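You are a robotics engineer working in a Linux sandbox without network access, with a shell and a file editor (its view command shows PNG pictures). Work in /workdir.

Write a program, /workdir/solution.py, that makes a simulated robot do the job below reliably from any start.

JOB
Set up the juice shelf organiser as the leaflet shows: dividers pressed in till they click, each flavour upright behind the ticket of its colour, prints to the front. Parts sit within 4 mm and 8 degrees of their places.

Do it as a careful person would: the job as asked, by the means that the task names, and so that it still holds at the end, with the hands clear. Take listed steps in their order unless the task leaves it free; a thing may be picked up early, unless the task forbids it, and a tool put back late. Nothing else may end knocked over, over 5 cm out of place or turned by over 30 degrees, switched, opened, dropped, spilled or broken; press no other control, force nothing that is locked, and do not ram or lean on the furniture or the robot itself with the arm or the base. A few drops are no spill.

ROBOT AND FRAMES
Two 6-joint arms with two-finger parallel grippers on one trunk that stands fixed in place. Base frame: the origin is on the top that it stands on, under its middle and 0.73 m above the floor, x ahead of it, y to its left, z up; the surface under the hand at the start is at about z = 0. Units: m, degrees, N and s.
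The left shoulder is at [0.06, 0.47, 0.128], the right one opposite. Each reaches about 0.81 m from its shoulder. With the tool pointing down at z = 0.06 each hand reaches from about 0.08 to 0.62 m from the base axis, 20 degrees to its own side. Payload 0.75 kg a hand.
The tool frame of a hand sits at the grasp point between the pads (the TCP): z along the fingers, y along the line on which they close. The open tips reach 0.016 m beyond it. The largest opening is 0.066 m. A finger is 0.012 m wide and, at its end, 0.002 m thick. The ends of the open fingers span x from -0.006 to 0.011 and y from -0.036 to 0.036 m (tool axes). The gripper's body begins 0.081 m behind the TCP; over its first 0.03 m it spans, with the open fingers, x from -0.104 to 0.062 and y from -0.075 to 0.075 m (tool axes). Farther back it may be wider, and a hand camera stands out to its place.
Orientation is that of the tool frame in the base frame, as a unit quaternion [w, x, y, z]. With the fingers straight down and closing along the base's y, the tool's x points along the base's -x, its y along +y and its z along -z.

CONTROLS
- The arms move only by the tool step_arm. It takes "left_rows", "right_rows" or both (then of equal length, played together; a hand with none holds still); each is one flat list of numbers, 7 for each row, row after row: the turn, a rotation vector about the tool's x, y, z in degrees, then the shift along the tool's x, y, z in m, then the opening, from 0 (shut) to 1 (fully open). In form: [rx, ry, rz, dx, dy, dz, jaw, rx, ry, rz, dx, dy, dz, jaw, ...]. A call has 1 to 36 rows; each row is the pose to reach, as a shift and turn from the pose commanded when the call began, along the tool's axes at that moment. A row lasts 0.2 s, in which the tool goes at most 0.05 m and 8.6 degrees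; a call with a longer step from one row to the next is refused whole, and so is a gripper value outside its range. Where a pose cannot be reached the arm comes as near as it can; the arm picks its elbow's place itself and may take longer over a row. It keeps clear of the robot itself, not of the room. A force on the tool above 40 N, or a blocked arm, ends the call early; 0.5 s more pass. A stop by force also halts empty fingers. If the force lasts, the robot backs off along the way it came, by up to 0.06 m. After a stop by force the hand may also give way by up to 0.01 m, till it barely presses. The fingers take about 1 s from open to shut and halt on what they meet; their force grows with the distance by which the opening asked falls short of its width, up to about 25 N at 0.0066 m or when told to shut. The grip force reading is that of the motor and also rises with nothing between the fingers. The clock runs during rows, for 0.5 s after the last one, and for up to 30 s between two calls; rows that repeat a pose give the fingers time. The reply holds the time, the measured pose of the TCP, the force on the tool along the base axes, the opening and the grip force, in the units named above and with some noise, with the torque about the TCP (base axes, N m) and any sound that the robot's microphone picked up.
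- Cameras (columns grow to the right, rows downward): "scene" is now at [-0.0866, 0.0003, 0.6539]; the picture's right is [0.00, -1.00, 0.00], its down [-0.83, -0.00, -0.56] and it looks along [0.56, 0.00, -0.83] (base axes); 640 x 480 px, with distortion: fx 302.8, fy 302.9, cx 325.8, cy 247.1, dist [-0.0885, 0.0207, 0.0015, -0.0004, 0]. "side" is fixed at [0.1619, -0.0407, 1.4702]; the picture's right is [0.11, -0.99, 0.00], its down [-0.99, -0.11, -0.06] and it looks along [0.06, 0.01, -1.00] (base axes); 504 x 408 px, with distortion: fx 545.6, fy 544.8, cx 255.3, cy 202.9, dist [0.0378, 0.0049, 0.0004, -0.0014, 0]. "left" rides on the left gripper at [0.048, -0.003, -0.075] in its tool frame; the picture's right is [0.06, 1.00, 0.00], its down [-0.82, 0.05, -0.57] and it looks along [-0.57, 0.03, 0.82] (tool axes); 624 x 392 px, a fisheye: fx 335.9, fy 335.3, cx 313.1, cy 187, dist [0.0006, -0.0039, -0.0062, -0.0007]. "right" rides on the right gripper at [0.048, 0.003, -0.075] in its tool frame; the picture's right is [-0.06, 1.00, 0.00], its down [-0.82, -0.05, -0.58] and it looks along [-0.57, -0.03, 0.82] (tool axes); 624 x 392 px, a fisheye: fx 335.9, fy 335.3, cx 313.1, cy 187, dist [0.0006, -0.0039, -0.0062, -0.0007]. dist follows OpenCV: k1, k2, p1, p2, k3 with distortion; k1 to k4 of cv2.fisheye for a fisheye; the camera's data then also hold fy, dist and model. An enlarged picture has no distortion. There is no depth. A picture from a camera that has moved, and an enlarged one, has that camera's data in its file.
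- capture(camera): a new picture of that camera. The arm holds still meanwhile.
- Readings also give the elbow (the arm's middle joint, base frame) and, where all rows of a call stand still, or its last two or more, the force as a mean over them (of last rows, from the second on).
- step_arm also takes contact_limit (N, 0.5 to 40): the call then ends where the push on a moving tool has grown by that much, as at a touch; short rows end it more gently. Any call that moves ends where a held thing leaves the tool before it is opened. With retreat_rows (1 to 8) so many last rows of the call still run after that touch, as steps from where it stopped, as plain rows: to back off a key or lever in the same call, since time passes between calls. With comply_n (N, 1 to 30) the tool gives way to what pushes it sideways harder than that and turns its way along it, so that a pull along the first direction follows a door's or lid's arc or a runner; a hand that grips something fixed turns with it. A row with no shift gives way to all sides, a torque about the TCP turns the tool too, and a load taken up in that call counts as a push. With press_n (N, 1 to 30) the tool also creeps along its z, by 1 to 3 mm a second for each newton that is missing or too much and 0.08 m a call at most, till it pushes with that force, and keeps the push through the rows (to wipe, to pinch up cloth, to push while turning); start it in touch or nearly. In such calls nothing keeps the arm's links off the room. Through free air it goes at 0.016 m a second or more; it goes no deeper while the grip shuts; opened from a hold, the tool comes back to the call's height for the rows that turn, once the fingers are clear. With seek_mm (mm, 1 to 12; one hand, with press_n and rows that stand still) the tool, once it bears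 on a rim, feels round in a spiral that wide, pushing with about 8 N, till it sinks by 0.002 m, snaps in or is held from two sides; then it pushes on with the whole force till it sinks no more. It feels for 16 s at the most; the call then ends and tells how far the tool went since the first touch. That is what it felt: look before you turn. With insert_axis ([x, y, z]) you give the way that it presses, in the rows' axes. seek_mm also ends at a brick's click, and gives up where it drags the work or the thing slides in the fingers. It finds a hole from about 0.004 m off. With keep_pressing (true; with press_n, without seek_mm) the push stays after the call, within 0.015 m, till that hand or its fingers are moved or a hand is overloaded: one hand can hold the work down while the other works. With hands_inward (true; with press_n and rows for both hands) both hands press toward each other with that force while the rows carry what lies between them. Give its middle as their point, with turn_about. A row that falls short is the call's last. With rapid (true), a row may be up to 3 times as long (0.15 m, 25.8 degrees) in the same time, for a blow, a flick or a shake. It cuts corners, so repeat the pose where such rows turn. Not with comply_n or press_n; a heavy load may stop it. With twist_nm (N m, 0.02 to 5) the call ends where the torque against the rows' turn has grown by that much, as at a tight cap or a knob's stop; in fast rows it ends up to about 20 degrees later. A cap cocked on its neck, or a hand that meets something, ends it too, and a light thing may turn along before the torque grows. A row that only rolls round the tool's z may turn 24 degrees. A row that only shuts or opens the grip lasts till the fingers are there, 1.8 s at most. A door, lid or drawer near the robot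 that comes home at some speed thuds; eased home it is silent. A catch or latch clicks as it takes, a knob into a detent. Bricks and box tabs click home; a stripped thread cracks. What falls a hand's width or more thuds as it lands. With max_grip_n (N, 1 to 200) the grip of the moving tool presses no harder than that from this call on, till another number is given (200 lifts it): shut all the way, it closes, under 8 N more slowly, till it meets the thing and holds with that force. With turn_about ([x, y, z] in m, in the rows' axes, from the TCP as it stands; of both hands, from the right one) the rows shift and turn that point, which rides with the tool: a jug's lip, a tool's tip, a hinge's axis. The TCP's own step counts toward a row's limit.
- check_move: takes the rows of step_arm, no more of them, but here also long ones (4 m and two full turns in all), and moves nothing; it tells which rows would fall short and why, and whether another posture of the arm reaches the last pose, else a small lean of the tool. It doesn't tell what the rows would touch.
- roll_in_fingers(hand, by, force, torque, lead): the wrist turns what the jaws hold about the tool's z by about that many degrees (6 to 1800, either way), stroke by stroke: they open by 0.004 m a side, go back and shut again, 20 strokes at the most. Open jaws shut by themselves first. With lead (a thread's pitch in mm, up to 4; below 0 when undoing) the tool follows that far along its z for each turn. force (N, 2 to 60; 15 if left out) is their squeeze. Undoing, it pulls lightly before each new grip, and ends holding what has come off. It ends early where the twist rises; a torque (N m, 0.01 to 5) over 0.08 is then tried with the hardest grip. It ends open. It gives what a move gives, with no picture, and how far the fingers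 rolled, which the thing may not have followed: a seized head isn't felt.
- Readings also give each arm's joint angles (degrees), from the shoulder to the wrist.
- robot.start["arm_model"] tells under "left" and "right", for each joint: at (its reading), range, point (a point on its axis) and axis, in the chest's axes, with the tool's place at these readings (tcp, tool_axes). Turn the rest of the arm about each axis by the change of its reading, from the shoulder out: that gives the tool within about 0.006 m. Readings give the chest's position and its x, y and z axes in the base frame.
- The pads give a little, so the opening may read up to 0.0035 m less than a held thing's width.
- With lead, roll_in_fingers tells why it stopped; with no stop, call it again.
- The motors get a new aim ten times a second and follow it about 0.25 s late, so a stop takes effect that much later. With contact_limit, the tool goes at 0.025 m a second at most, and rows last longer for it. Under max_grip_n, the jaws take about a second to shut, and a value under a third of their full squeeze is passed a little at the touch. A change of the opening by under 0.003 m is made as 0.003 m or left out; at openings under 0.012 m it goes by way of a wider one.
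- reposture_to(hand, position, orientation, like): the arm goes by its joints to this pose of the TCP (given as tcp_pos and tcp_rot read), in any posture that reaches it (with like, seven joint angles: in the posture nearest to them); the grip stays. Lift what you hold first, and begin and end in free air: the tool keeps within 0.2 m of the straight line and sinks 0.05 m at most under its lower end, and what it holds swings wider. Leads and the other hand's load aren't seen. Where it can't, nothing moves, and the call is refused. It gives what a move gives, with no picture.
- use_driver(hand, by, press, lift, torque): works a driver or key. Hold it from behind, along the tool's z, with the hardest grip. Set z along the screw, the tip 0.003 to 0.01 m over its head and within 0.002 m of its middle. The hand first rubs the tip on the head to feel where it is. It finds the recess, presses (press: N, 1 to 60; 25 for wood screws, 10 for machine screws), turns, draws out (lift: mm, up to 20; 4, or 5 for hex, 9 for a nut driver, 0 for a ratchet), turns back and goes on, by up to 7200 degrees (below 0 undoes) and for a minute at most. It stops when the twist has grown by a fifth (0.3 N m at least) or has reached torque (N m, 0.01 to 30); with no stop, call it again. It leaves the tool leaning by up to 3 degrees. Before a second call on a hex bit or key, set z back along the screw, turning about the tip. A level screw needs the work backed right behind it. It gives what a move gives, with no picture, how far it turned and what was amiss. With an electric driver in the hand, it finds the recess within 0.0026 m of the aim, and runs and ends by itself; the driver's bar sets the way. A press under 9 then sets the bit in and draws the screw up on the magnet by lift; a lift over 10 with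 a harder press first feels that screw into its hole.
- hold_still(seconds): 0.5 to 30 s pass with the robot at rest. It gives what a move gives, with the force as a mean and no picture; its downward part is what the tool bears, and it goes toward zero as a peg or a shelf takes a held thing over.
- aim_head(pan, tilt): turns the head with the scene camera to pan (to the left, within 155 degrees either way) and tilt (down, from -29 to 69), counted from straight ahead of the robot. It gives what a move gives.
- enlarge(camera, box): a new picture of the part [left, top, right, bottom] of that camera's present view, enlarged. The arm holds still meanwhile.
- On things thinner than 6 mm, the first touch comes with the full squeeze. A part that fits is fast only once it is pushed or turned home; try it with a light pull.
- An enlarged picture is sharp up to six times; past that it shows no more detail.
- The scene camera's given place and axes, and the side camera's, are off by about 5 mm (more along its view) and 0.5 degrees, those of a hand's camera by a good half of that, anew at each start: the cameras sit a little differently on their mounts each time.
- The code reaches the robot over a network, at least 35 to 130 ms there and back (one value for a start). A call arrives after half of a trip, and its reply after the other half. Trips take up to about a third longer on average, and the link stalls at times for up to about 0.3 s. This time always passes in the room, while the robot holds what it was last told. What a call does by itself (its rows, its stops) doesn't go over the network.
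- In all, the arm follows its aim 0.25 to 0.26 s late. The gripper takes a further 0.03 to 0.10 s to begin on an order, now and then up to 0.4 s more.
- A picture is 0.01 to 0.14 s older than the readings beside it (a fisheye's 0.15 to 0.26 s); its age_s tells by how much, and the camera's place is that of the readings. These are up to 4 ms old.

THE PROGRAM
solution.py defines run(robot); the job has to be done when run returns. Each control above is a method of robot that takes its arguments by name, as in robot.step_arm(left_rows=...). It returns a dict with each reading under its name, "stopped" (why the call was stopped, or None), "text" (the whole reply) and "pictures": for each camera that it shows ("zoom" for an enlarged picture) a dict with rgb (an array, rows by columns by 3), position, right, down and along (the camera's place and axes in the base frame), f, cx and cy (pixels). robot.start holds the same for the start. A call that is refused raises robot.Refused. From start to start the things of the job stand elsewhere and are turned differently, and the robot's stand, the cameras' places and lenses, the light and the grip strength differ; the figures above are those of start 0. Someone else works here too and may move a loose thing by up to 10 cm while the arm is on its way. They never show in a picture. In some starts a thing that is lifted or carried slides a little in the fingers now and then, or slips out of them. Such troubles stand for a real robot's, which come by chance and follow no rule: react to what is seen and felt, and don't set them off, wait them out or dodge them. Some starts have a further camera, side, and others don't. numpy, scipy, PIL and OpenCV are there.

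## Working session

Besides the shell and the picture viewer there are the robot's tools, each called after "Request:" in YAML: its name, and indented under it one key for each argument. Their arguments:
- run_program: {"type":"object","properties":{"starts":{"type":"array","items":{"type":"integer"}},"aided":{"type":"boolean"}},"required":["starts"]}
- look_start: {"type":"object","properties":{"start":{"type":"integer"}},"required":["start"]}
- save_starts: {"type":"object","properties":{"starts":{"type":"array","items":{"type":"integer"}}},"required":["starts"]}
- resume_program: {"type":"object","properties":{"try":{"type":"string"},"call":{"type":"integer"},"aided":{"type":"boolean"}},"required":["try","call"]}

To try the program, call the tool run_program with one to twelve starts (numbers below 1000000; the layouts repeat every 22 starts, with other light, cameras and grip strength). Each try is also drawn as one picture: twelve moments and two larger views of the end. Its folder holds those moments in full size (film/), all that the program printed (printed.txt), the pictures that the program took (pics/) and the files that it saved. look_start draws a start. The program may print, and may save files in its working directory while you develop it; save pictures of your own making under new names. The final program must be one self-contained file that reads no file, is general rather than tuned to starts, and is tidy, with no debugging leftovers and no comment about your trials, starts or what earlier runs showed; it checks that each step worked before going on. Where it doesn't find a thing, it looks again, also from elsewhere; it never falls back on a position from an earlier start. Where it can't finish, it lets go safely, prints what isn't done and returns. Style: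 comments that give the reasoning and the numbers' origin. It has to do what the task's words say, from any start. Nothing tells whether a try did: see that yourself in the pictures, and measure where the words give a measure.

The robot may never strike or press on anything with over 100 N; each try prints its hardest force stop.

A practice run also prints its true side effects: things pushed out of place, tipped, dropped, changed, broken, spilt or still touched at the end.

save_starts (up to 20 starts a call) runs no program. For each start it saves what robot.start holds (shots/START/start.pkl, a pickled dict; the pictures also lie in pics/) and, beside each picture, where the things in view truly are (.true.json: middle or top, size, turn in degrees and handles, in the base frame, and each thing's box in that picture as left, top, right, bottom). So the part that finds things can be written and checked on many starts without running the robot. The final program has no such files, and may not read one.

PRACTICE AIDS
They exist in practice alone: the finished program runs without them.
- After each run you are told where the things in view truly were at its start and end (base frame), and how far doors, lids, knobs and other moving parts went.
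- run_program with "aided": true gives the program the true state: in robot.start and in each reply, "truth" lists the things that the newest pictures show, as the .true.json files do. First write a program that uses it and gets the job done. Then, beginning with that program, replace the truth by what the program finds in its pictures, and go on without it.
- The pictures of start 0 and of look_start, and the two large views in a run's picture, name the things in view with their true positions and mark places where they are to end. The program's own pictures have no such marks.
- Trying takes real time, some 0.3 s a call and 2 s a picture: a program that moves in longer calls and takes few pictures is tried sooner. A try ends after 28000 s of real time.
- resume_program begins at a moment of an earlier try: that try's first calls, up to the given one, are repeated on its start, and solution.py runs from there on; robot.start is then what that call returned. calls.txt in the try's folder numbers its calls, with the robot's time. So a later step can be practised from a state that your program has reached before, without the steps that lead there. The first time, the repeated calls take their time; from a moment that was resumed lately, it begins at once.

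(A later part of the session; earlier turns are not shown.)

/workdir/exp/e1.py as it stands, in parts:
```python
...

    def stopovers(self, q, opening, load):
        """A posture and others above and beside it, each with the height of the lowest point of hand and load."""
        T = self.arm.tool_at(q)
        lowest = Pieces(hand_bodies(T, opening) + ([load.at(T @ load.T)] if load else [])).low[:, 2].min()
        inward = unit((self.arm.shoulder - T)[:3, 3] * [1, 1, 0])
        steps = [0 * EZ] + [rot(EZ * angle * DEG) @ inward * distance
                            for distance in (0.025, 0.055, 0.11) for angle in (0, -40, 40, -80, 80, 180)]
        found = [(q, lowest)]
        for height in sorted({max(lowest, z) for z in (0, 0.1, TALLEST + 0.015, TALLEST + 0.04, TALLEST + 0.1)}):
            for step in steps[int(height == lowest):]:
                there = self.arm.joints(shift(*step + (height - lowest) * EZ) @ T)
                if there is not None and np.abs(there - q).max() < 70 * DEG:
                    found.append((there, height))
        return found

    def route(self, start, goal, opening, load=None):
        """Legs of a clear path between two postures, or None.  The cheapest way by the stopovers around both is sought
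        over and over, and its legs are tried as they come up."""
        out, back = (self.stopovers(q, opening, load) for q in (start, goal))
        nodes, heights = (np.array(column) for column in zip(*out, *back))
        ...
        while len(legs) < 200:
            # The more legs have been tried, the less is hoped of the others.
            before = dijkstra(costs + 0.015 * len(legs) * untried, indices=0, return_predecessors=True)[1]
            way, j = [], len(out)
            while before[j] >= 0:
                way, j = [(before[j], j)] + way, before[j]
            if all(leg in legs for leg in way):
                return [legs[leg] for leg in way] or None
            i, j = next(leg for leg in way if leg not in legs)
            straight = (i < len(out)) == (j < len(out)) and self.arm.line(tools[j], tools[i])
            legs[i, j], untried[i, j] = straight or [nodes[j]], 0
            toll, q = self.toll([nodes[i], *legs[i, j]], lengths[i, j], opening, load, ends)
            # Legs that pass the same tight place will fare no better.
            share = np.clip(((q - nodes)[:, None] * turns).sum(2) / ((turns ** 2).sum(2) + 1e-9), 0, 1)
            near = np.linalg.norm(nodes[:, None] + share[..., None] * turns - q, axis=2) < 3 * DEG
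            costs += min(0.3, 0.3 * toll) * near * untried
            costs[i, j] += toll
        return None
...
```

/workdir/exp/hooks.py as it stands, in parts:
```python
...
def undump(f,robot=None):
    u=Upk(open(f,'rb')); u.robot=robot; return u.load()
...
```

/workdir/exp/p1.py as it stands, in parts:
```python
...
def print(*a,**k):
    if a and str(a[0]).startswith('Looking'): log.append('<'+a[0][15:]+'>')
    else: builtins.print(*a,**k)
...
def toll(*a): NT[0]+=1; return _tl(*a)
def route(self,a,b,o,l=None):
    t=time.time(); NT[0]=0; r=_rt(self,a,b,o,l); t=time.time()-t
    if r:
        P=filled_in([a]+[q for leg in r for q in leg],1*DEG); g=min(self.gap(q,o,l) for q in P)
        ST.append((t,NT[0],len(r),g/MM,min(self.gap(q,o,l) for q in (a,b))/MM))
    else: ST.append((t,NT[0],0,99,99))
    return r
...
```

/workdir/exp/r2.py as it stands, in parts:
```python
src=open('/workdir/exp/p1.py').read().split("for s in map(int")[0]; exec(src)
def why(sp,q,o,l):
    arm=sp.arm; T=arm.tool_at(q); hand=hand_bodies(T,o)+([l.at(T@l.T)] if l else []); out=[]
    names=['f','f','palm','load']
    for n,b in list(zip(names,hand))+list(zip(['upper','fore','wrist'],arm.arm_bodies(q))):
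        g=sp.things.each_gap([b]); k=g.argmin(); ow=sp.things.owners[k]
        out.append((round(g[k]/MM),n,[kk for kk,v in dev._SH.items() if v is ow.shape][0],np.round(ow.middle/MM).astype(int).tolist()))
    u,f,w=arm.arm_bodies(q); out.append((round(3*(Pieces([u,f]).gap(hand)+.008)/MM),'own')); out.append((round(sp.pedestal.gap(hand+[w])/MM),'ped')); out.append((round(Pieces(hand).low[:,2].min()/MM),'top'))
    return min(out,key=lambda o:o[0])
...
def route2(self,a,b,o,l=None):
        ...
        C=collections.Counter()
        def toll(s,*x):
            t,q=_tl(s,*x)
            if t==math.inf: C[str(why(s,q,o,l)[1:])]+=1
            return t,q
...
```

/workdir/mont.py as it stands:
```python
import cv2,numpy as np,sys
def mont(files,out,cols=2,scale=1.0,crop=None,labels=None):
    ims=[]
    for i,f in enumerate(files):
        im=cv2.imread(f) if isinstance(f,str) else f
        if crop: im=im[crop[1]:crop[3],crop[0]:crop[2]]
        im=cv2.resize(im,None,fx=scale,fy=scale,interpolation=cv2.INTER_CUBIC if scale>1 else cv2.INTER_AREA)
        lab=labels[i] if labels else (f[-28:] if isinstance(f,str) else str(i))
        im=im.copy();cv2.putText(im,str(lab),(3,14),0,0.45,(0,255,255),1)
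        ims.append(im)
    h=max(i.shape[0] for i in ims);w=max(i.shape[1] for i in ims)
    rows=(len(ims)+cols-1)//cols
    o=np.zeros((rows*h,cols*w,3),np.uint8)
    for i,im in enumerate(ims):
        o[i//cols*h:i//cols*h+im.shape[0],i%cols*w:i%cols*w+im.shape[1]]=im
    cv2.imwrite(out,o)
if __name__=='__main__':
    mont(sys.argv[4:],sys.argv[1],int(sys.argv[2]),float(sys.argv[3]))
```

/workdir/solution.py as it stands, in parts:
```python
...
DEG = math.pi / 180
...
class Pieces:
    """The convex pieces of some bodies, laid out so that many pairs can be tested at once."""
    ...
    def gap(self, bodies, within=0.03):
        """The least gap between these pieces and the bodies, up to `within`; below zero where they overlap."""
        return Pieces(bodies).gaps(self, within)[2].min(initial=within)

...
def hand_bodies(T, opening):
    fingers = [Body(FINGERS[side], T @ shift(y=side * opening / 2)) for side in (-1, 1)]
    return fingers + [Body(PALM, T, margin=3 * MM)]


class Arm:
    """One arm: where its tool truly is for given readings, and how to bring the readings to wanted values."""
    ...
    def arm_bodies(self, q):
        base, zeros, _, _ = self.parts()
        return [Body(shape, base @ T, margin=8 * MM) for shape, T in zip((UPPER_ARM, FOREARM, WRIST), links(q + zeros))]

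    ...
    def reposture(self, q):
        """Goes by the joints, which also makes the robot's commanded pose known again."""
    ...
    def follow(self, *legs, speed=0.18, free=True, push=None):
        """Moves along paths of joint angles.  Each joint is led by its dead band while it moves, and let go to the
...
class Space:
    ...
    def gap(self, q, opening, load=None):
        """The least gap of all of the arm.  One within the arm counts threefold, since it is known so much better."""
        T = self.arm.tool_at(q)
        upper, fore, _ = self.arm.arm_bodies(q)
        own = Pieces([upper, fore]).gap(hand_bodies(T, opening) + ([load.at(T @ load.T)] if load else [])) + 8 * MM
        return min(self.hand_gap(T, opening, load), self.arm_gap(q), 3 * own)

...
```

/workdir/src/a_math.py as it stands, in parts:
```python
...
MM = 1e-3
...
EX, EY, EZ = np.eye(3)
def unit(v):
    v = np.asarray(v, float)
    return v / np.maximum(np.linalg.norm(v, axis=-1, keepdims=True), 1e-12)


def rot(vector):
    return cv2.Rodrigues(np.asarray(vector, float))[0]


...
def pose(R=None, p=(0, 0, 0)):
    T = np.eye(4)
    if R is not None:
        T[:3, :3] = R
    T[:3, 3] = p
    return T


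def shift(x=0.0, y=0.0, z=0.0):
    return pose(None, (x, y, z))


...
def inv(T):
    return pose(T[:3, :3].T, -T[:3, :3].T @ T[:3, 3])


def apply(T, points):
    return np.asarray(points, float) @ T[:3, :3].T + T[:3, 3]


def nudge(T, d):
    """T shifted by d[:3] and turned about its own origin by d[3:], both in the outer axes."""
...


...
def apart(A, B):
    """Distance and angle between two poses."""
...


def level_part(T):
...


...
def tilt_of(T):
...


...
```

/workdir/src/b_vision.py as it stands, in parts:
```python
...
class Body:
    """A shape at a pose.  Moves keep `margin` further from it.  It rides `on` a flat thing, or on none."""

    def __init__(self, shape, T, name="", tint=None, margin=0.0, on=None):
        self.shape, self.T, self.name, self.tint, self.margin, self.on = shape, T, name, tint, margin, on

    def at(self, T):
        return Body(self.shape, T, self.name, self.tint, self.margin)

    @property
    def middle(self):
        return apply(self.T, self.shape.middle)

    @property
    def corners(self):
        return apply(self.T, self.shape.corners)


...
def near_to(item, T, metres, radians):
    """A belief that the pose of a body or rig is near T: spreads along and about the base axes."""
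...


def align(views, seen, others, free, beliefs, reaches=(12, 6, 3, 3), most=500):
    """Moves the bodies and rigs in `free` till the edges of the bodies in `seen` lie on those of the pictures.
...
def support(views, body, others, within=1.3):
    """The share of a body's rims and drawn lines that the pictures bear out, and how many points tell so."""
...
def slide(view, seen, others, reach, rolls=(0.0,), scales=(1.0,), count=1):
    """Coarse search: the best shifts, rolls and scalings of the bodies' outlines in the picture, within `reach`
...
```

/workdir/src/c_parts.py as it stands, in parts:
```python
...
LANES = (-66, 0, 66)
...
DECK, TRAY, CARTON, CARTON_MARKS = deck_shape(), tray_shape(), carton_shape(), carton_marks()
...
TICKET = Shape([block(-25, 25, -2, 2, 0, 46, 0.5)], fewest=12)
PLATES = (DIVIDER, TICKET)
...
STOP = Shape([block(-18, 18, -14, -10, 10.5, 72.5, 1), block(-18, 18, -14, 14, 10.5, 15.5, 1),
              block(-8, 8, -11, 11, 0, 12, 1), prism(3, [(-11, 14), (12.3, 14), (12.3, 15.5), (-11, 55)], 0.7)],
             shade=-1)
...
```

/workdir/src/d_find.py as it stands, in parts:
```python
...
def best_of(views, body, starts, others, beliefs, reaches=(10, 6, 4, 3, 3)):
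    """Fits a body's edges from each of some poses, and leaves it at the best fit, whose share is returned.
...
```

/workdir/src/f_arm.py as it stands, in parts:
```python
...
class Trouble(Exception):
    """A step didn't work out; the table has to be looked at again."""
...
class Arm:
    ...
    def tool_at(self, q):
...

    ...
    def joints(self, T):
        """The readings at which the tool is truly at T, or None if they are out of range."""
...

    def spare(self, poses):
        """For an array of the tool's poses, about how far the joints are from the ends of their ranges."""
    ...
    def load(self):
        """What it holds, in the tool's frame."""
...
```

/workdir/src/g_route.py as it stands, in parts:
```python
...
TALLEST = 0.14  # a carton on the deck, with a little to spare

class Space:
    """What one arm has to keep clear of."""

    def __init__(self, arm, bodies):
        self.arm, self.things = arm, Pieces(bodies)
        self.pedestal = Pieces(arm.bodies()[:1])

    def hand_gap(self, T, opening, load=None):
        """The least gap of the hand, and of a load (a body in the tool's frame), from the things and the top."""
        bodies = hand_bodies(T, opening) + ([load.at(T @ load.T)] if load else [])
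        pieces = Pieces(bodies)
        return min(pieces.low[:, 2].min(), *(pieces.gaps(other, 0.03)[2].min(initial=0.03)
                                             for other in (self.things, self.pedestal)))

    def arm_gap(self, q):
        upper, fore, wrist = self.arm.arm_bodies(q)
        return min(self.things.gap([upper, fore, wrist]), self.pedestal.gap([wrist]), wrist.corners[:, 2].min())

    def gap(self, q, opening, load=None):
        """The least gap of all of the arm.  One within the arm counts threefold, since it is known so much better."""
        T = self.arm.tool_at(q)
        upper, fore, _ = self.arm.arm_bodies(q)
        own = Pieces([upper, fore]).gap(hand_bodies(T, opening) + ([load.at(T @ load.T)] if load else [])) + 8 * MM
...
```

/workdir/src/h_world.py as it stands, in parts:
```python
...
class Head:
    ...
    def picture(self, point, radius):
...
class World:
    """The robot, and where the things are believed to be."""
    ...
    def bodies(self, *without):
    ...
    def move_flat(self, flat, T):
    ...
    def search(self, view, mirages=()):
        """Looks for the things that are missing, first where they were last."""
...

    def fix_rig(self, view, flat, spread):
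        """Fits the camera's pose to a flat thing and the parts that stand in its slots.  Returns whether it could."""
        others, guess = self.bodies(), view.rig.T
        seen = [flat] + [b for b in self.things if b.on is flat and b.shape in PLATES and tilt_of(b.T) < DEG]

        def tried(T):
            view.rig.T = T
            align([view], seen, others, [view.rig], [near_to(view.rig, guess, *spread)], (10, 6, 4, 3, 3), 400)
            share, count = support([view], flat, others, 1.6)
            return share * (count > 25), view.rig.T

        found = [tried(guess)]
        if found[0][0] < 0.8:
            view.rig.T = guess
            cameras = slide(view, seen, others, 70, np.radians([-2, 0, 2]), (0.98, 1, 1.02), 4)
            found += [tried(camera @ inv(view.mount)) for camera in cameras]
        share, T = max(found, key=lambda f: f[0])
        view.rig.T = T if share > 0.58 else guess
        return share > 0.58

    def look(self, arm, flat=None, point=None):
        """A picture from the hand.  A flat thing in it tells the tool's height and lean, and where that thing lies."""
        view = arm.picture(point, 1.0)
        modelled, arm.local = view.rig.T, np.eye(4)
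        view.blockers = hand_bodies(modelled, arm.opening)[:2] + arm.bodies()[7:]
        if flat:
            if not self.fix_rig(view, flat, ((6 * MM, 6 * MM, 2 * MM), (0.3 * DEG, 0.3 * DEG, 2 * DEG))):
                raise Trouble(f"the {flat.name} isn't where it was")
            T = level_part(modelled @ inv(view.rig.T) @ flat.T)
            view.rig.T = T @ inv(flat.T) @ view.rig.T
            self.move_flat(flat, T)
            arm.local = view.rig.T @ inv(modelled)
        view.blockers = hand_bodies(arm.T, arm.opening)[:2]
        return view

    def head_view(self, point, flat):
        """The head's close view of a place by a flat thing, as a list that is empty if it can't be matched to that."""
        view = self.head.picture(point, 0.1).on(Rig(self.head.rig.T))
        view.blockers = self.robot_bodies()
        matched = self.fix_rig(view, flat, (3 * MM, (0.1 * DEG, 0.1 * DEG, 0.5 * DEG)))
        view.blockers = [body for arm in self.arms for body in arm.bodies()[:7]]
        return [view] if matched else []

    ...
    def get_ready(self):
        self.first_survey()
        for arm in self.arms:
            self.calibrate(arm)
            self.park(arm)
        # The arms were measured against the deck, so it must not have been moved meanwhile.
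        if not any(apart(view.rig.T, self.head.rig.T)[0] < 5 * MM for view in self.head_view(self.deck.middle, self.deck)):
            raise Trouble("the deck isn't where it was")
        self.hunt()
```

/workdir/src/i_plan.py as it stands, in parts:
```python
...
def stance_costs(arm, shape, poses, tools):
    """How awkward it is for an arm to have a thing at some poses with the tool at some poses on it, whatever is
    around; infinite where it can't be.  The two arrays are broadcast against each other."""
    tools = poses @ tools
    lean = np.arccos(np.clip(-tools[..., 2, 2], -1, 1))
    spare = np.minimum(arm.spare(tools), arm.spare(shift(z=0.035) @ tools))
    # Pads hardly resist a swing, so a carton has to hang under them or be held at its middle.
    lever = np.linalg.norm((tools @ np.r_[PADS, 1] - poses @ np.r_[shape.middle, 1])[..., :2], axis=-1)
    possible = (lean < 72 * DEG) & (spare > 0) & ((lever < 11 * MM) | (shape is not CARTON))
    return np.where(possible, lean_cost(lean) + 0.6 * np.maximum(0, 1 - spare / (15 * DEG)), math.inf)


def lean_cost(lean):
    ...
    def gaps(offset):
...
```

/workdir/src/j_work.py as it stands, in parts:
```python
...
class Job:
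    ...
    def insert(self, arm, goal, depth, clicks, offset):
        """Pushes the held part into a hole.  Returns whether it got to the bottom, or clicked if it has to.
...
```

Request:
run_program:
  starts: [0]
  aided: true

```text
start 0: the program ran to its end; ended at 8 s after 12 calls; force stops 0; side effects: none; picture: runs/026_start0/film.png
truly, at the start (base frame, m): lane deck middle [0.378, 0.015, 0.008], turned 37.0 degrees; back stop middle [0.321, 0.454, 0.044], turned 106.0 degrees; back stop middle [0.451, 0.158, 0.014], turned 35.0 degrees; back stop middle [0.32, 0.297, 0.045], turned 70.0 degrees; guava shelf ticket middle [0.266, 0.273, 0.031], turned -90.0 degrees; litchi shelf ticket middle [0.265, 0.423, 0.031], turned -90.0 degrees; orange shelf ticket middle [0.265, 0.348, 0.031], turned -90.0 degrees; guava drink carton middle [0.114, -0.2, 0.06], turned -117.0 degrees; litchi drink carton middle [0.279, -0.282, 0.068], turned -147.0 degrees; orange drink carton middle [0.262, -0.361, 0.068], turned 76.0 degrees; guava drink carton middle [0.374, -0.386, 0.068], turned 38.0 degrees; litchi drink carton middle [0.493, -0.357, 0.068], turned 26.0 degrees; orange drink carton middle [0.444, -0.262, 0.068], turned -56.0 degrees; lane divider middle [0.435, 0.454, 0.034], turned -90.0 degrees; lane divider middle [0.435, 0.418, 0.034], turned -90.0 degrees; lane divider middle [0.435, 0.382, 0.034], turned -90.0 degrees
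truly, at the end (base frame, m): lane deck middle [0.378, 0.015, 0.008], turned 37.0 degrees; back stop middle [0.321, 0.454, 0.044], turned 106.0 degrees; back stop middle [0.451, 0.158, 0.014], turned 35.0 degrees; back stop middle [0.32, 0.297, 0.045], turned 70.0 degrees; guava shelf ticket middle [0.266, 0.273, 0.031], turned -90.0 degrees; litchi shelf ticket middle [0.265, 0.423, 0.031], turned -90.0 degrees; orange shelf ticket middle [0.265, 0.348, 0.031], turned -90.0 degrees; guava drink carton middle [0.114, -0.2, 0.06], turned -117.0 degrees; litchi drink carton middle [0.279, -0.282, 0.068], turned -147.0 degrees; orange drink carton middle [0.262, -0.361, 0.068], turned 76.0 degrees; guava drink carton middle [0.374, -0.386, 0.068], turned 38.0 degrees; litchi drink carton middle [0.493, -0.357, 0.068], turned 26.0 degrees; orange drink carton middle [0.444, -0.262, 0.068], turned -56.0 degrees; lane divider middle [0.435, 0.454, 0.034], turned -90.0 degrees; lane divider middle [0.435, 0.418, 0.034], turned -90.0 degrees; lane divider middle [0.435, 0.382, 0.034], turned -90.0 degrees
[[-175.0, 175.0], [-104.0, 70.0], [0.0, 0.0], [2.0, 178.0], [-175.0, 175.0], [-105.0, 126.0], [-175.0, 175.0]]
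100 right hand would fall short: row 14, 15, 16, 17, 18, 19, 20, 21, 22, 23 (row 14: joint 6 at its end (1 is at the shoulder); short by 0.002 m and 154.0 degrees; another posture of the arm reaches the last pose)
105 right hand would fall short: row 14, 15, 16, 17, 18, 19, 20, 21, 22, 23 (row 14: joint 6 at its end (1 is at the shoulder); short by 0.001 m and 156.0 degrees; another posture of the arm reaches the last pose)
110 right hand would fall short: row 14, 15, 16, 17, 18, 19, 20, 21, 22, 23 (row 14: joint 6 at its end (1 is at the shoulder); short by 0.001 m and 157.0 degrees; another posture of the arm reaches the last pose)
115 right hand would fall short: row 14, 15, 16, 17, 18, 19, 20, 21, 22, 23 (row 14: joint 6 at its end (1 is at the shoulder); short by 0.001 m and 157.0 degrees; another posture of the arm reaches the last pose)
120 right hand would fall short: row 14, 15, 16, 17, 18, 19, 20, 21, 22, 23 (row 14: joint 6 at its end (1 is at the shoulder); short by 0.002 m and 158.0 degrees; another posture of the arm reaches the last pose)
125 right hand would fall short: row 14, 15, 16, 17, 18, 19, 20, 21, 22, 23 (row 14: joint 6 at its end (1 is at the shoulder); short by 0.001 m and 159.0 degrees; another posture of the arm reaches the last pose)
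```

```bash
cd /workdir; cat src/*.py > solution.py; cat >> solution.py <<'E'
def run(robot):
    arm=Arm(robot,'right')
    for roll in (-168,-140):
        q=np.radians([0,-25,75,0,90,roll]); arm.reposture(q)
        for b in (100,104,108,112,116,120):
            q=q.copy(); q[4]=b*DEG
            try: arm.follow([q],speed=.06)
            except Trouble as e: print('T',str(e)[:200]); break
            u,f,_=arm.arm_bodies(q)
            print(roll,b,np.round((arm.q-q)/DEG,1),np.round(arm.reply['right_force']),'own %.0f'%(1e3*Pieces([u,f]).gap(hand_bodies(arm.T,.066))+8),[l[:150] for l in arm.reply['text'].splitlines() if 'short' in l or 'itself' in l])
    robot.aim_head(pan=-60,tilt=35); robot.capture(camera='scene')
E
```

```text
(no output)
```

Request:
run_program:
  starts: [0]
  aided: true

```text
start 0: the program ran to its end; ended at 34 s after 16 calls; force stops 0; side effects: none; picture: runs/027_start0/film.png
truly, at the start (base frame, m): lane deck middle [0.378, 0.015, 0.008], turned 37.0 degrees; back stop middle [0.321, 0.454, 0.044], turned 106.0 degrees; back stop middle [0.451, 0.158, 0.014], turned 35.0 degrees; back stop middle [0.32, 0.297, 0.045], turned 70.0 degrees; guava shelf ticket middle [0.266, 0.273, 0.031], turned -90.0 degrees; litchi shelf ticket middle [0.265, 0.423, 0.031], turned -90.0 degrees; orange shelf ticket middle [0.265, 0.348, 0.031], turned -90.0 degrees; guava drink carton middle [0.114, -0.2, 0.06], turned -117.0 degrees; litchi drink carton middle [0.279, -0.282, 0.068], turned -147.0 degrees; orange drink carton middle [0.262, -0.361, 0.068], turned 76.0 degrees; guava drink carton middle [0.374, -0.386, 0.068], turned 38.0 degrees; litchi drink carton middle [0.493, -0.357, 0.068], turned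 26.0 degrees; orange drink carton middle [0.444, -0.262, 0.068], turned -56.0 degrees; lane divider middle [0.435, 0.454, 0.034], turned -90.0 degrees; lane divider middle [0.435, 0.418, 0.034], turned -90.0 degrees; lane divider middle [0.435, 0.382, 0.034], turned -90.0 degrees
truly, at the end (base frame, m): lane deck middle [0.378, 0.015, 0.008], turned 37.0 degrees; back stop middle [0.321, 0.454, 0.044], turned 106.0 degrees; back stop middle [0.451, 0.158, 0.014], turned 35.0 degrees; back stop middle [0.32, 0.297, 0.045], turned 70.0 degrees; guava shelf ticket middle [0.266, 0.273, 0.031], turned -90.0 degrees; litchi shelf ticket middle [0.265, 0.423, 0.031], turned -90.0 degrees; orange shelf ticket middle [0.265, 0.348, 0.031], turned -90.0 degrees; guava drink carton middle [0.114, -0.2, 0.06], turned -117.0 degrees; litchi drink carton middle [0.279, -0.282, 0.068], turned -147.0 degrees; orange drink carton middle [0.262, -0.361, 0.068], turned 76.0 degrees; guava drink carton middle [0.374, -0.386, 0.068], turned 38.0 degrees; litchi drink carton middle [0.493, -0.357, 0.068], turned 26.0 degrees; orange drink carton middle [0.444, -0.262, 0.068], turned -56.0 degrees; lane divider middle [0.435, 0.454, 0.034], turned -90.0 degrees; lane divider middle [0.435, 0.418, 0.034], turned -90.0 degrees; lane divider middle [0.435, 0.382, 0.034], turned -90.0 degrees
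-168 100 [-0.2 -0.3  0.1  0.2 -0.1 -0.2] [ 1. -1.  3.] own 6 []
-168 104 [ 0.2  0.7 -0.2 -0.1  0.3  0.2] [ 2. -0.  4.] own 4 []
-168 108 [ 0.2 -0.2  0.3 -0.2 -0.4  0.2] [ 1.  1. -0.] own -5 []
-168 112 [ 0.2 -0.  -0.1 -0.2  0.4 -0.1] [-3.  0. -8.] own -13 []
-168 116 [-0.2 -0.   0.1  0.3 -0.1  0.2] [ 0. -0.  0.] own -18 []
-168 120 [ 0.   0.   0.1  0.1 -0.  -0.1] [-1. -1. -1.] own -28 []
-140 100 [ 0.2  0.   0.  -0.3  0.1  0.3] [-1.  1.  1.] own 9 []
-140 104 [ 0.3  0.   0.1 -0.2 -0.1  0.1] [ 1. -1.  2.] own 3 []
-140 108 [-0.3 -0.   0.   0.3 -0.2 -0.3] [1. 1. 0.] own -3 []
-140 112 [-0.1  0.1 -0.1  0.1  0.3 -0.1] [-2.  0. -6.] own -10 []
-140 116 [-0.   0.   0.   0.  -0.1 -0.1] [1. 0. 1.] own -12 []
-140 120 [-0.   0.  -0.   0.  -0.1 -0.3] [2. 0. 5.] own -14 []
```

```bash
cd /workdir; ls runs/027_start0/pics | grep png | tail -2; f=$(ls runs/027_start0/pics/*scene.png | tail -1); python3 mont.py v/a.jpg 1 0.9 $f
```

```text
000_side.png
021_scene.png
```

View /workdir/v/a.jpg

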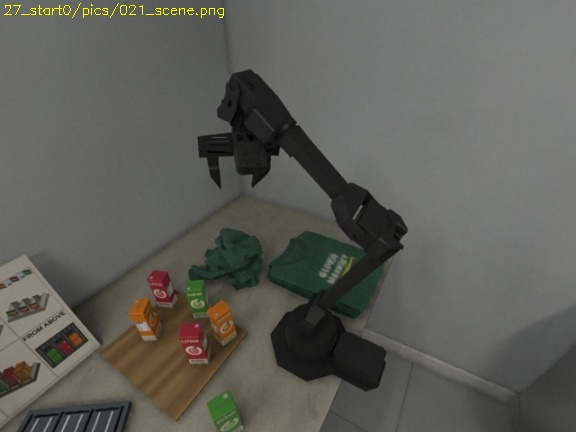

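```bash
cd /workdir; cat > exp/e2.py <<'E'
import sys; sys.path.insert(0,'/workdir/exp'); from ed import *
cut('g_route','    def hand_gap(','    def toll(','''    def hand_gap(self, T, opening, load=None):
        """The least gap of the hand, and of a load (a body in the tool's frame), from the things and the top."""
        pieces = hand_pieces(T, opening, load)
        return min(pieces.low[:, 2].min(), *(pieces.gaps(other, 0.03)[2].min(initial=0.03)
                                             for other in (self.things, self.pedestal)))

    def arm_gap(self, q):
        upper, fore, wrist = self.arm.arm_bodies(q)
        return min(self.things.gap([upper, fore, wrist]), self.pedestal.gap([wrist]), wrist.corners[:, 2].min())

    def gap(self, q, opening, load=None):
        T, upper = self.arm.tool_at(q), self.arm.arm_bodies(q)[0]
        return min(self.hand_gap(T, opening, load), self.arm_gap(q), hand_pieces(T, opening, load).gap([upper]) + 0.015)

''')
sub('g_route','''class Space:''','''def hand_pieces(T, opening, load):
    return Pieces(hand_bodies(T, opening) + ([load.at(T @ load.T)] if load else []))


class Space:''')
cut('g_route','    def stopovers(','    def route(','''    def stopovers(self, q, opening, load):
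        """A posture and others above and beside it, each with the height of the lowest point of hand and load.
        Where the arm is too short, the tool leans outward, but not so far that a carton would swing."""
        T = self.arm.tool_at(q)
        lowest = hand_pieces(T, opening, load).low[:, 2].min()
        inward = unit((self.arm.shoulder - T)[:3, 3] * [1, 1, 0])
        steps = [0 * EZ] + [rot(EZ * angle * DEG) @ inward * distance
                            for distance in (0.025, 0.055, 0.11) for angle in (0, -45, 45, -90, 90, 180)]
        found = [(q, lowest)]
        for height in sorted({max(lowest, z) for z in (0, 0.1, TALLEST + 0.015, TALLEST + 0.04, TALLEST + 0.1)}):
            for step in steps[int(height == lowest):]:
                for lean in (0, 6, 13):
                    there = self.arm.joints(nudge(T, np.r_[step + (height - lowest) * EZ, np.cross(EZ, inward) * lean * DEG]))
                    if there is not None and np.abs(there - q).max() < 70 * DEG:
                        found.append((there, height))
                        break
        return found

''')
sub('g_route','''            i, j = next(leg for leg in way if leg not in legs)
''','''            i, j = next(leg for leg in way if leg not in legs)
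            if j != len(out) and self.gap(nodes[j], opening, load) < min(7 * MM, *(gap for _, gap in ends)):
                costs[:, j] = math.inf
                continue
''')
sub('i_plan','''    return np.where(possible, lean_cost(lean) + 0.6 * np.maximum(0, 1 - spare / (15 * DEG)), math.inf)''',
'''    short = (shape is CARTON) * (arm.spare(shift(z=TALLEST) @ tools) < 0)  # it can't be lifted over another one
    return np.where(possible, lean_cost(lean) + 0.6 * np.maximum(0, 1 - spare / (15 * DEG)) + 0.35 * short, math.inf)''')
E
python3 exp/e2.py; sed -n 63,67p src/a_math.py; sed -i "s/Pieces(\[u,f\]).gap(hand)+.008)/Pieces([u]).gap(hand)+.015)\/3/" exp/r2.py
(./py exp/p1.py 7 0 1 > /tmp/a.txt 2>&1 &  ./py exp/p1.py 11 16 21 > /tmp/b.txt 2>&1; wait); cat /tmp/a.txt /tmp/b.txt | sed 's/<no clear way for the [a-z]* hand>/<NCW>/g' | cut -c1-320
```

```text
def nudge(T, d):
    """T shifted by d[:3] and turned about its own origin by d[3:], both in the outer axes."""
    return pose(rot(d[3:]) @ T[:3, :3], T[:3, 3] + d[:3])

   routes 45 time 6 max 0.3 tolls 3.7 legs 2.7 tight []
7 left 0 20s deck 180 y -0 tray 0.35 [brin325 litc 0.39,-0.07] l:litc39>50* r:deck0 [fill306 stop 0.46,0.55] l:stop30>60* [fill306 guav 0.54,-0.49] r:guav20>70*
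   routes 38 time 5 max 0.3 tolls 3.6 legs 2.8 tight []
0 left 0 15s deck 180 y -0 tray 0.35 r:deck0 [fill306 stop 0.44,0.16] l:stop20>70*
   routes 44 time 9 max 1.3 tolls 5.8 legs 2.8 tight [(7, 7)]
1 left 0 20s deck -180 y 40 tray 0.35 l:deck0 [fill306 stop 0.47,0.16] l:stop20>70* [fill306 guav 0.14,-0.10] r:guav28>60* [fill306 oran 0.14,-0.34] r:oran30>60*
   routes 40 time 6 max 0.3 tolls 3.8 legs 2.8 tight []
11 left 0 19s deck 180 y 0 tray 0.30 l:deck0 [fill306 stop 0.50,0.20] l:stop10>10* l:stop40>50 [fill306 guav 0.29,-0.56] r:guav45>40*
   routes 40 time 5 max 0.3 tolls 3.7 legs 2.8 tight []
16 left 0 16s deck 180 y -0 tray 0.38 r:deck0 [fill306 guav 0.54,-0.50] r:guav50>40* [fill306 oran 0.14,-0.34] r:oran49>40*
   routes 44 time 7 max 0.5 tolls 4.2 legs 2.8 tight []
21 left 0 21s deck -180 y 0 tray 0.38 l:deck0 [fill306 stop 0.55,0.34] l:stop31>60* [fill306 guav 0.43,-0.48] r:guav48>40* [fill306 litc 0.52,-0.06] r:litc21>20* [fill306 litc 0.43,-0.23] r:litc50>40*
```

```bash
cd /workdir; cat > /tmp/s.py <<'E'
import re,glob,numpy as np
for nm in ('deck','tray'):
    A=[]
    for f in sorted(glob.glob('/workdir/runs/02[1-5]*/log.txt')):
        for l in open(f):
            m=re.search(r' look %s \[(.*?)\] local \[(.*?)\] sup (\S+) (\d+)'%nm,l)
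            if m: d=np.array(m[1].split(),float); A.append((np.hypot(*d[:2]),abs(d[5]),float(m[3]),int(m[4]),f[14:25],l.split()[0]))
    d=np.array([a[:4] for a in A]); print(nm,len(A),'shift',np.percentile(d[:,0],[50,80,90,95,99]).round(1),'yaw',np.percentile(d[:,1],[50,90,99]).round(1),'sup',np.percentile(d[:,2],[1,10,50]).round(2),'n',np.percentile(d[:,3],[1,10,50]))
    print([(round(float(a[0]),1),a[2],a[3],a[4][:3]+a[4][-2:],a[5]) for a in A if a[0]>5.5])
E
python3 /tmp/s.py; ./lg 025_start26 586 640 '   f ' | cut -c1-150 | head -24
```

```text
deck 301 shift [0.6 1.3 1.8 2.7 7. ] yaw [0.1 0.2 0.9] sup [0.38 0.5  0.8 ] n [ 46. 247. 399.]
[(7.0, 0.84, 492, '02320', '271'), (5.6, 0.93, 500, '02423', '80'), (18.0, 0.63, 500, '02526', '183'), (6.9, 0.59, 318, '02526', '199'), (13.8, 0.58, 500, '02526', '217'), (24.9, 0.86, 500, '02528', '68')]
tray 50 shift [0.8 1.4 1.7 2.4 4.5] yaw [0.1 0.1 0.2] sup [0.78 0.81 0.88] n [ 76.7 108.8 235.5]
[]
586 1326  look deck [0 0.7 0 0 0 0] local [0.4 -0.3 -0.8 -0.1 -0.1 0] sup 0.75 95
586 1326  look_at litchi carton [-5.2 -6.8 1.0 -3.9 2.4 -0.5] share 0.63
586 1326 grip right litchi carton [212.1 34.1 76.7] at [0.0 0 99.0] w 46 lean 5 open 58
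593 1342  gripped 45.4 [-0.2 0.2 -1.7 0 -0.1 0]
596 1347 PRINT Looking again: the deck isn't where it was
609 1354 survey missing []
611 1363  look deck [-0.8 0.1 0 0 0 0] local [-0.2 -0.6 0 -0.2 0.1 0] sup 0.63 266
612 1363  in_hand litchi carton [0 -6.9 -0.5 -4.0 0.1 0.2] share 0.32 views 2 open 44.8 [1.0 -65.2 134.8] TRUE [0.2 -61.4 136.0] yaw 0 tilt 
615 1376  in_hand litchi carton [-0.1 -1.2 -0.2 -0.7 -0.2 -0.3] share 0.63 views 1 open 44.8 [15.8 257.7 92.1] TRUE [14.7 261.7 92.0] yaw 16
620 1387  lower litchi carton True [260.0 -270.0 7.5] lean 5 [-0.7 0.7 0.6 0.2 0.2 -0.4] [16.4 258.3 68.0] TRUE [15.7 261.4 68.0] yaw 167 ti
624 1393  look_at litchi carton [-1.3 1.4 0.7 0.4 0 -0.4] share 0.84
624 1393 grip right litchi carton [258.7 -269.1 68.2] at [0.0 0 99.0] w 46 lean 0 open 64
630 1407  gripped 45.1 [-0.1 -0.5 -0.5 0 0.2 0]
634 1419 PRINT Looking again: the deck isn't where it was
```

```bash
cd /workdir; cat > exp/e3.py <<'E'
import sys; sys.path.insert(0,'/workdir/exp'); from ed import *
sub('b_vision','''    """A shape at a pose.  Moves keep `margin` further from it.  It rides `on` a flat thing, or on none."""

    def __init__(self, shape, T, name="", tint=None, margin=0.0, on=None):
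        self.shape, self.T, self.name, self.tint, self.margin, self.on = shape, T, name, tint, margin, on
''','''    """A shape at a pose.  Moves keep `margin` further from it.  It may ride `on` a flat thing, and be `placed`
    there so exactly that a camera can be matched to it."""
    on, placed = None, False

    def __init__(self, shape, T, name="", tint=None, margin=0.0):
        self.shape, self.T, self.name, self.tint, self.margin = shape, T, name, tint, margin
''')
cut('h_world','    def fix_rig(','    def head_view(','''    def fix_rig(self, view, flat, spread):
        """Fits the camera's pose to a flat thing and what is placed on it.  Returns whether it could."""
        others, guess = self.bodies(), view.rig.T
        seen = [flat] + [b for b in self.things if b.on is flat and b.placed]

        def tried(T):
            view.rig.T = T
            align([view], seen, others, [view.rig], [near_to(view.rig, guess, *spread)], (8, 5, 3, 3), 400)
            shares, counts = np.transpose([support([view], body, others, 2.0) for body in seen])
            # Many edges run alike, so that a far match has to be a much better one.
            moved = math.dist(*(apply(inv(P), flat.middle) for P in (guess, view.rig.T)))
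            return shares @ counts / (counts.sum() + 10) - min(0.2, moved / 0.1), view.rig.T

        found = [tried(guess)]
        if found[0][0] < 0.75:
            view.rig.T = guess
            cameras = slide(view, seen, others, 70, np.radians([-2, 0, 2]), (0.98, 1, 1.02), 4)
            found += [tried(camera @ inv(view.mount)) for camera in cameras]
        share, T = max(found, key=lambda f: f[0])
        view.rig.T, view.share = T if share > 0.55 else guess, share
        return share > 0.55

    def look(self, arm, flat=None, point=None):
        """A picture from the hand.  A flat thing in it tells the tool's height and lean, and where that thing lies.
        If too little of that shows, it will do that the head sees it in its place."""
        view = arm.picture(point, 1.0)
        modelled, arm.local = view.rig.T, np.eye(4)
        view.blockers = hand_bodies(modelled, arm.opening)[:2] + arm.bodies()[7:]
        # The arm's model is good to about 2 mm.
        if flat and self.fix_rig(view, flat, (2 * MM, (0.3 * DEG, 0.3 * DEG, 0.7 * DEG))):
            T = level_part(modelled @ inv(view.rig.T) @ flat.T)
            view.rig.T = T @ inv(flat.T) @ view.rig.T
            self.move_flat(flat, T)
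            arm.local = view.rig.T @ inv(modelled)
        elif flat and not self.lies_still(flat):
            raise Trouble(f"the {flat.name} isn't where it was")
        view.blockers = hand_bodies(arm.T, arm.opening)[:2]
        return view

    def lies_still(self, flat):
        return any(math.dist(apply(inv(view.rig.T), flat.middle), apply(inv(self.head.rig.T), flat.middle)) < 6 * MM
                   for view in self.head_view(flat.middle, flat))

''')
sub('h_world','''        if not any(apart(view.rig.T, self.head.rig.T)[0] < 5 * MM for view in self.head_view(self.deck.middle, self.deck)):''','''        if not self.lies_still(self.deck):''')
E
python3 exp/e3.py; grep -n "on=" src/*.py | head; cat > exp/f1.py <<'E'
from dev import *
rng=np.random.default_rng(0)
def world(bodies):
    W=World.__new__(World); W.deck=[b for b in bodies if b.shape is DECK][0]; W.tray=[b for b in bodies if b.shape is TRAY][0]; W.board=W.leaflet=None
    W.things=[b for b in bodies if b.shape in (CARTON,STOP)+PLATES]
    for b in W.things: b.placed=b.on is W.deck and tilt_of(b.T)<2*DEG
    return W
if __name__=='__main__':
  for run in sys.argv[1:]:
    for f in sorted(glob.glob(f'runs/{run}/dbg/*.pkl')):
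        k=f.split('_')[-1][:-4]
        if k not in('hand','check','lookfail'): continue
        D=undump(f); views=D[0] if k!='lookfail' else [D[0]]; W=world(D[1]); 
        if k=='check': D[2].placed=False
        if k=='hand':
            if len(views)<2 and D[2].shape is not TICKET: continue
            views[0].blockers=views[0].blockers+[D[2].at(D[3]@inv(D[4].tool))]
        n=sum(b.placed for b in W.things); out=[]
        for v in views:
            head=v.T[2,3]>.6; T=v.rig.T; r=[]
            for rep in range(2):
                v.rig.T=nudge(T,rng.normal(0,1,6)*U*([1.5,1.5,.5,0,0,.1] if head else [1.5,1.5,1,.15,.15,.2]))
                W.fix_rig(v,W.deck,(3 * MM, (0.1 * DEG, 0.1 * DEG, 0.5 * DEG)) if head else (2 * MM, (0.3 * DEG, 0.3 * DEG, 0.7 * DEG)))
                P=apply(W.deck.T,[0,0,.016]) if head else T[:3,3]*[1,1,0]; r.append((v.share,np.linalg.norm((apply(v.rig.T@inv(T),P)-P)[:2])/MM))
            out.append('%s %.2f %.2f d %.1f %.1f'%('H' if head else 'h',r[0][0],r[1][0],r[0][1],r[1][1]))
        print(f[14:16],f[21:25],k[:2],n,' | '.join(out),flush=True)
E
(./py exp/f1.py 025_start26 > /tmp/a.txt 2>&1 &  ./py exp/f1.py 025_start28 > /tmp/b.txt 2>&1; wait); cat /tmp/a.txt /tmp/b.txt | awk '{bad=0; for(i=1;i<=NF;i++){ if($i=="d" && ($(i+1)>1.0||$(i+2)>1.0||$(i-1)<0.66)) bad=1}; if(bad||NF<9) print; else ok++} END{print ok,"ok"}' | sed 's/0\././g' | head -60
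```

```text
src/b_vision.py:375:    small = cv2.resize(view.level(1.6), None, fx=1 / k, fy=1 / k, interpolation=cv2.INTER_AREA)
src/d_find.py:53:    small = cv2.resize(top.level(1.4), None, fx=0.5, fy=0.5, interpolation=cv2.INTER_AREA)
src/d_find.py:438:    small = cv2.GaussianBlur(cv2.resize(like, None, fx=1 / k, fy=1 / k, interpolation=cv2.INTER_AREA), (0, 0),
src/f_arm.py:201:        self.take(self.robot.reposture_to(hand=self.hand, position=T[:3, 3].tolist(), like=like.tolist(),
src/f_arm.py:202:                                          orientation=np.roll(Rotation.from_matrix(T[:3, :3]).as_quat(), 1).tolist()))
26 0184 ha 3 h .70 .69 d 1.0 1.1 | H .55 .48 d 2.7 4.1
26 0203 ha 3 h .67 .68 d .1 1.9 | H .61 .61 d .2 .3
26 0260 ha 3 h .77 .76 d 1.5 1.4 | H .72 .69 d .1 .1
26 0368 ch 7 h .78 .80 d .1 .0 | H .71 .72 d 1.2 1.2
26 0446 ch 10 h .68 .64 d 1.8 1.3 | H .75 .75 d .3 .3
26 0460 ha 11 h .66 .72 d 2.3 .8 | H .71 .72 d .1 .1
26 0473 ch 11 h .60 .58 d 1.3 .3 | H .75 .74 d .0 .0
26 0485 ha 12 h .73 .66 d .4 3.2 | H .79 .80 d .0 .0
26 0508 ha 13 h .71 .75 d 2.0 .5 | H .72 .73 d .1 .1
26 0584 ch 14 h .63 .61 d 4.1 4.6 | H .82 .83 d .1 .1
26 0596 lo 14 h .52 .57 d 1.6 5.0
26 0612 ha 14 h .67 .63 d 4.9 4.8 | H .72 .73 d .1 .1
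26 0634 lo 14 h .47 .48 d 2.1 2.0
26 0649 lo 14 h .29 .28 d .6 1.9
26 0664 lo 14 h .31 .28 d 1.2 .7
26 0679 lo 14 h .28 .32 d 1.3 2.7
26 0694 lo 14 h .26 .24 d 1.4 3.9
26 0709 lo 14 h .24 .31 d .8 2.8
26 0724 lo 14 h .22 .23 d .4 2.3
26 0739 lo 14 h .26 .31 d .2 2.3
28 0182 ha 2 h .86 .80 d 1.9 1.8 | H .84 .84 d .1 .1
28 0206 ha 3 h .79 .79 d 2.5 2.5 | H .83 .85 d .0 .0
28 0294 ha 6 h .51 .76 d 2.7 .3 | H .80 .80 d .1 .1
28 0315 ha 7 h .76 .75 d 1.1 1.5
28 0632 ch 13 h .76 .84 d 1.8 .1 | H .85 .86 d .1 .1
28 0740 ha 15 h .80 .79 d .5 .2 | H .74 .73 d .6 1.3
40 ok
```

```bash
cd /workdir; d=runs/025_start26/dbg; e=runs/025_start28/dbg; python3 mont.py v/a.jpg 3 0.62 $d/0584_check0.jpg $d/0612_hand0.jpg $d/0649_lookfail0.jpg $e/0206_hand0.jpg $e/0294_hand0.jpg $d/0184_hand1.jpg
```

```text
(no output)
```

View /workdir/v/a.jpg

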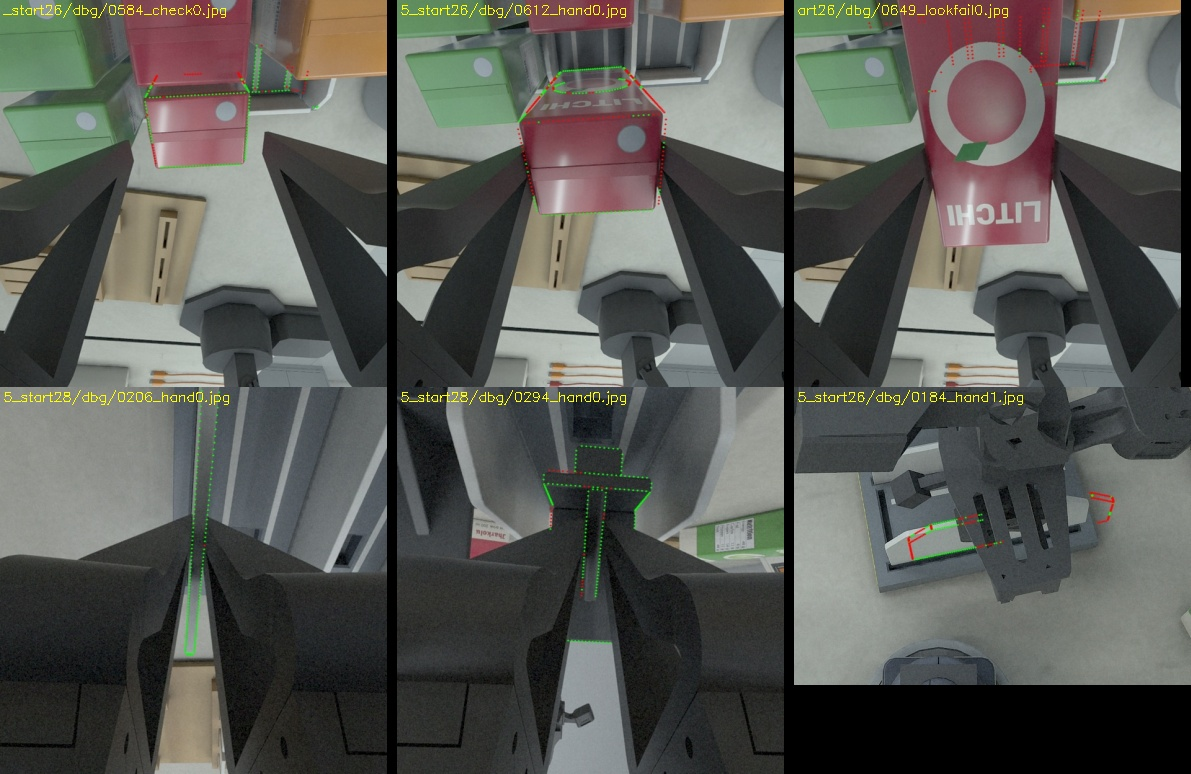

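```bash
cd /workdir; cat > exp/f2.py <<'E'
from exp.f1 import *
import re
for run in sys.argv[1:]:
    for f in sorted(glob.glob(f'runs/{run}/dbg/*_check.pkl')):
        views,bodies,body,tr=undump(f)
        if body.shape is not CARTON or not tr or 'tilt 0' not in tr: continue
        true=np.array(re.search(r'\[(.*?)\]',tr)[1].split(),float); W=world(bodies); body.placed=False; D=W.deck.T
        nominal=np.array([min(LANES,key=lambda x:abs(x-true[0])),min((-.3,-41.7),key=lambda y:abs(y-true[1]))])
        for v in views:
            head=v.T[2,3]>.6; W.fix_rig(v,W.deck,(3 * MM, (0.1 * DEG, 0.1 * DEG, 0.5 * DEG)) if head else (2 * MM, (0.3 * DEG, 0.3 * DEG, 0.7 * DEG)))
        aimed=D@shift(*nominal*MM,.016); out=[]
        for vs in (views,[v for v in views if v.T[2,3]>.6],[v for v in views if v.T[2,3]<.6]):
            b=body.at(aimed); starts=[aimed@shift(x*MM,y*MM) for x,y in itertools.product((0,-3,3),repeat=2)]
            spread=((4*MM,4*MM,.5*MM),(.5*DEG,.5*DEG,4*DEG))
            s=best_of(vs,b,starts,W.bodies(body),lambda b:[near_to(b,b.T,*spread)]) if vs else 0
            e=apply(inv(D),b.middle)[:2]/MM-true[:2]; out.append('%5.1f %4.1f s%.2f'%(*e,s))
        print(f[14:16],f[21:25],'%4.0f %4.0f true %4.1f %4.1f |'%(*nominal,*(true[:2]-nominal)),' |'.join(out),flush=True)
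E
(./py exp/f2.py 025_start26 025_start29 > /tmp/a.txt 2>&1 &  ./py exp/f2.py 025_start28 > /tmp/b.txt 2>&1; wait); cat /tmp/a.txt /tmp/b.txt
```

```text
26 0446  -66   -0 true -0.3  1.1 |   1.4 -0.3 s0.37 |  1.7 -0.3 s0.57 |  0.5 -1.7 s0.54
26 0473    0   -0 true -2.2 -0.3 |   0.9  0.4 s0.53 |  1.7  0.0 s0.59 |  0.9  0.8 s0.56
26 0496   66   -0 true -1.7 -0.1 |   0.9 -0.2 s0.64 |  1.2 -0.2 s0.62 |  0.9 -0.0 s0.60
26 0522  -66  -42 true  1.7 -0.9 |   2.0 -0.7 s0.53 | -1.5 -0.3 s0.38 |  1.6 -0.5 s0.69
26 0584    0  -42 true -0.7 -0.1 |   1.8 -0.5 s0.59 |  1.9 -0.1 s0.56 | -0.8 -1.3 s0.68
29 0413  -66   -0 true  0.0 -2.5 |  -0.3  0.6 s0.57 |  0.5  0.1 s0.62 | -0.5  0.5 s0.54
29 0469    0   -0 true  1.2 -1.6 |  -0.4  0.8 s0.63 |  0.1  1.8 s0.62 | -0.6  0.8 s0.64
29 0494   66   -0 true -0.6 -1.0 |   0.3 -0.3 s0.56 |  0.6  1.0 s0.61 |  0.1 -0.3 s0.60
28 0410  -66   -0 true  2.9  1.8 |  -0.2  0.3 s0.50 | -0.7 -0.7 s0.75 |  0.2  0.5 s0.66
28 0437  -66   -0 true  1.7 -0.1 |  -0.2  0.5 s0.48 | -0.5 -0.1 s0.75 |  0.3  1.1 s0.66
28 0464    0   -0 true  0.7 -2.8 |  -0.2 -0.3 s0.60 | -0.8  0.1 s0.69 | -0.1 -0.5 s0.65
28 0504   66   -0 true  0.3  0.5 |   0.2  1.0 s0.61 | -1.6  1.0 s0.52 |  0.2 -0.2 s0.73
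28 0528   66   -0 true  1.4  1.4 |  -0.2 -0.5 s0.58 | -1.8 -0.8 s0.57 | -0.2 -0.5 s0.67
28 0632  -66  -42 true  1.0 -1.8 |  -0.2  0.2 s0.59 | -0.5  0.5 s0.59 | -0.1  0.2 s0.61
28 0728    0  -42 true  0.3 -0.5 |  -0.0 -1.0 s0.60 | -0.8  0.2 s0.68 |  0.2 -0.9 s0.60
28 0751   66  -42 true  0.7  0.7 |  -0.9 -0.5 s0.52 |  2.3 -0.4 s0.51 | -0.2  0.1 s0.61
```

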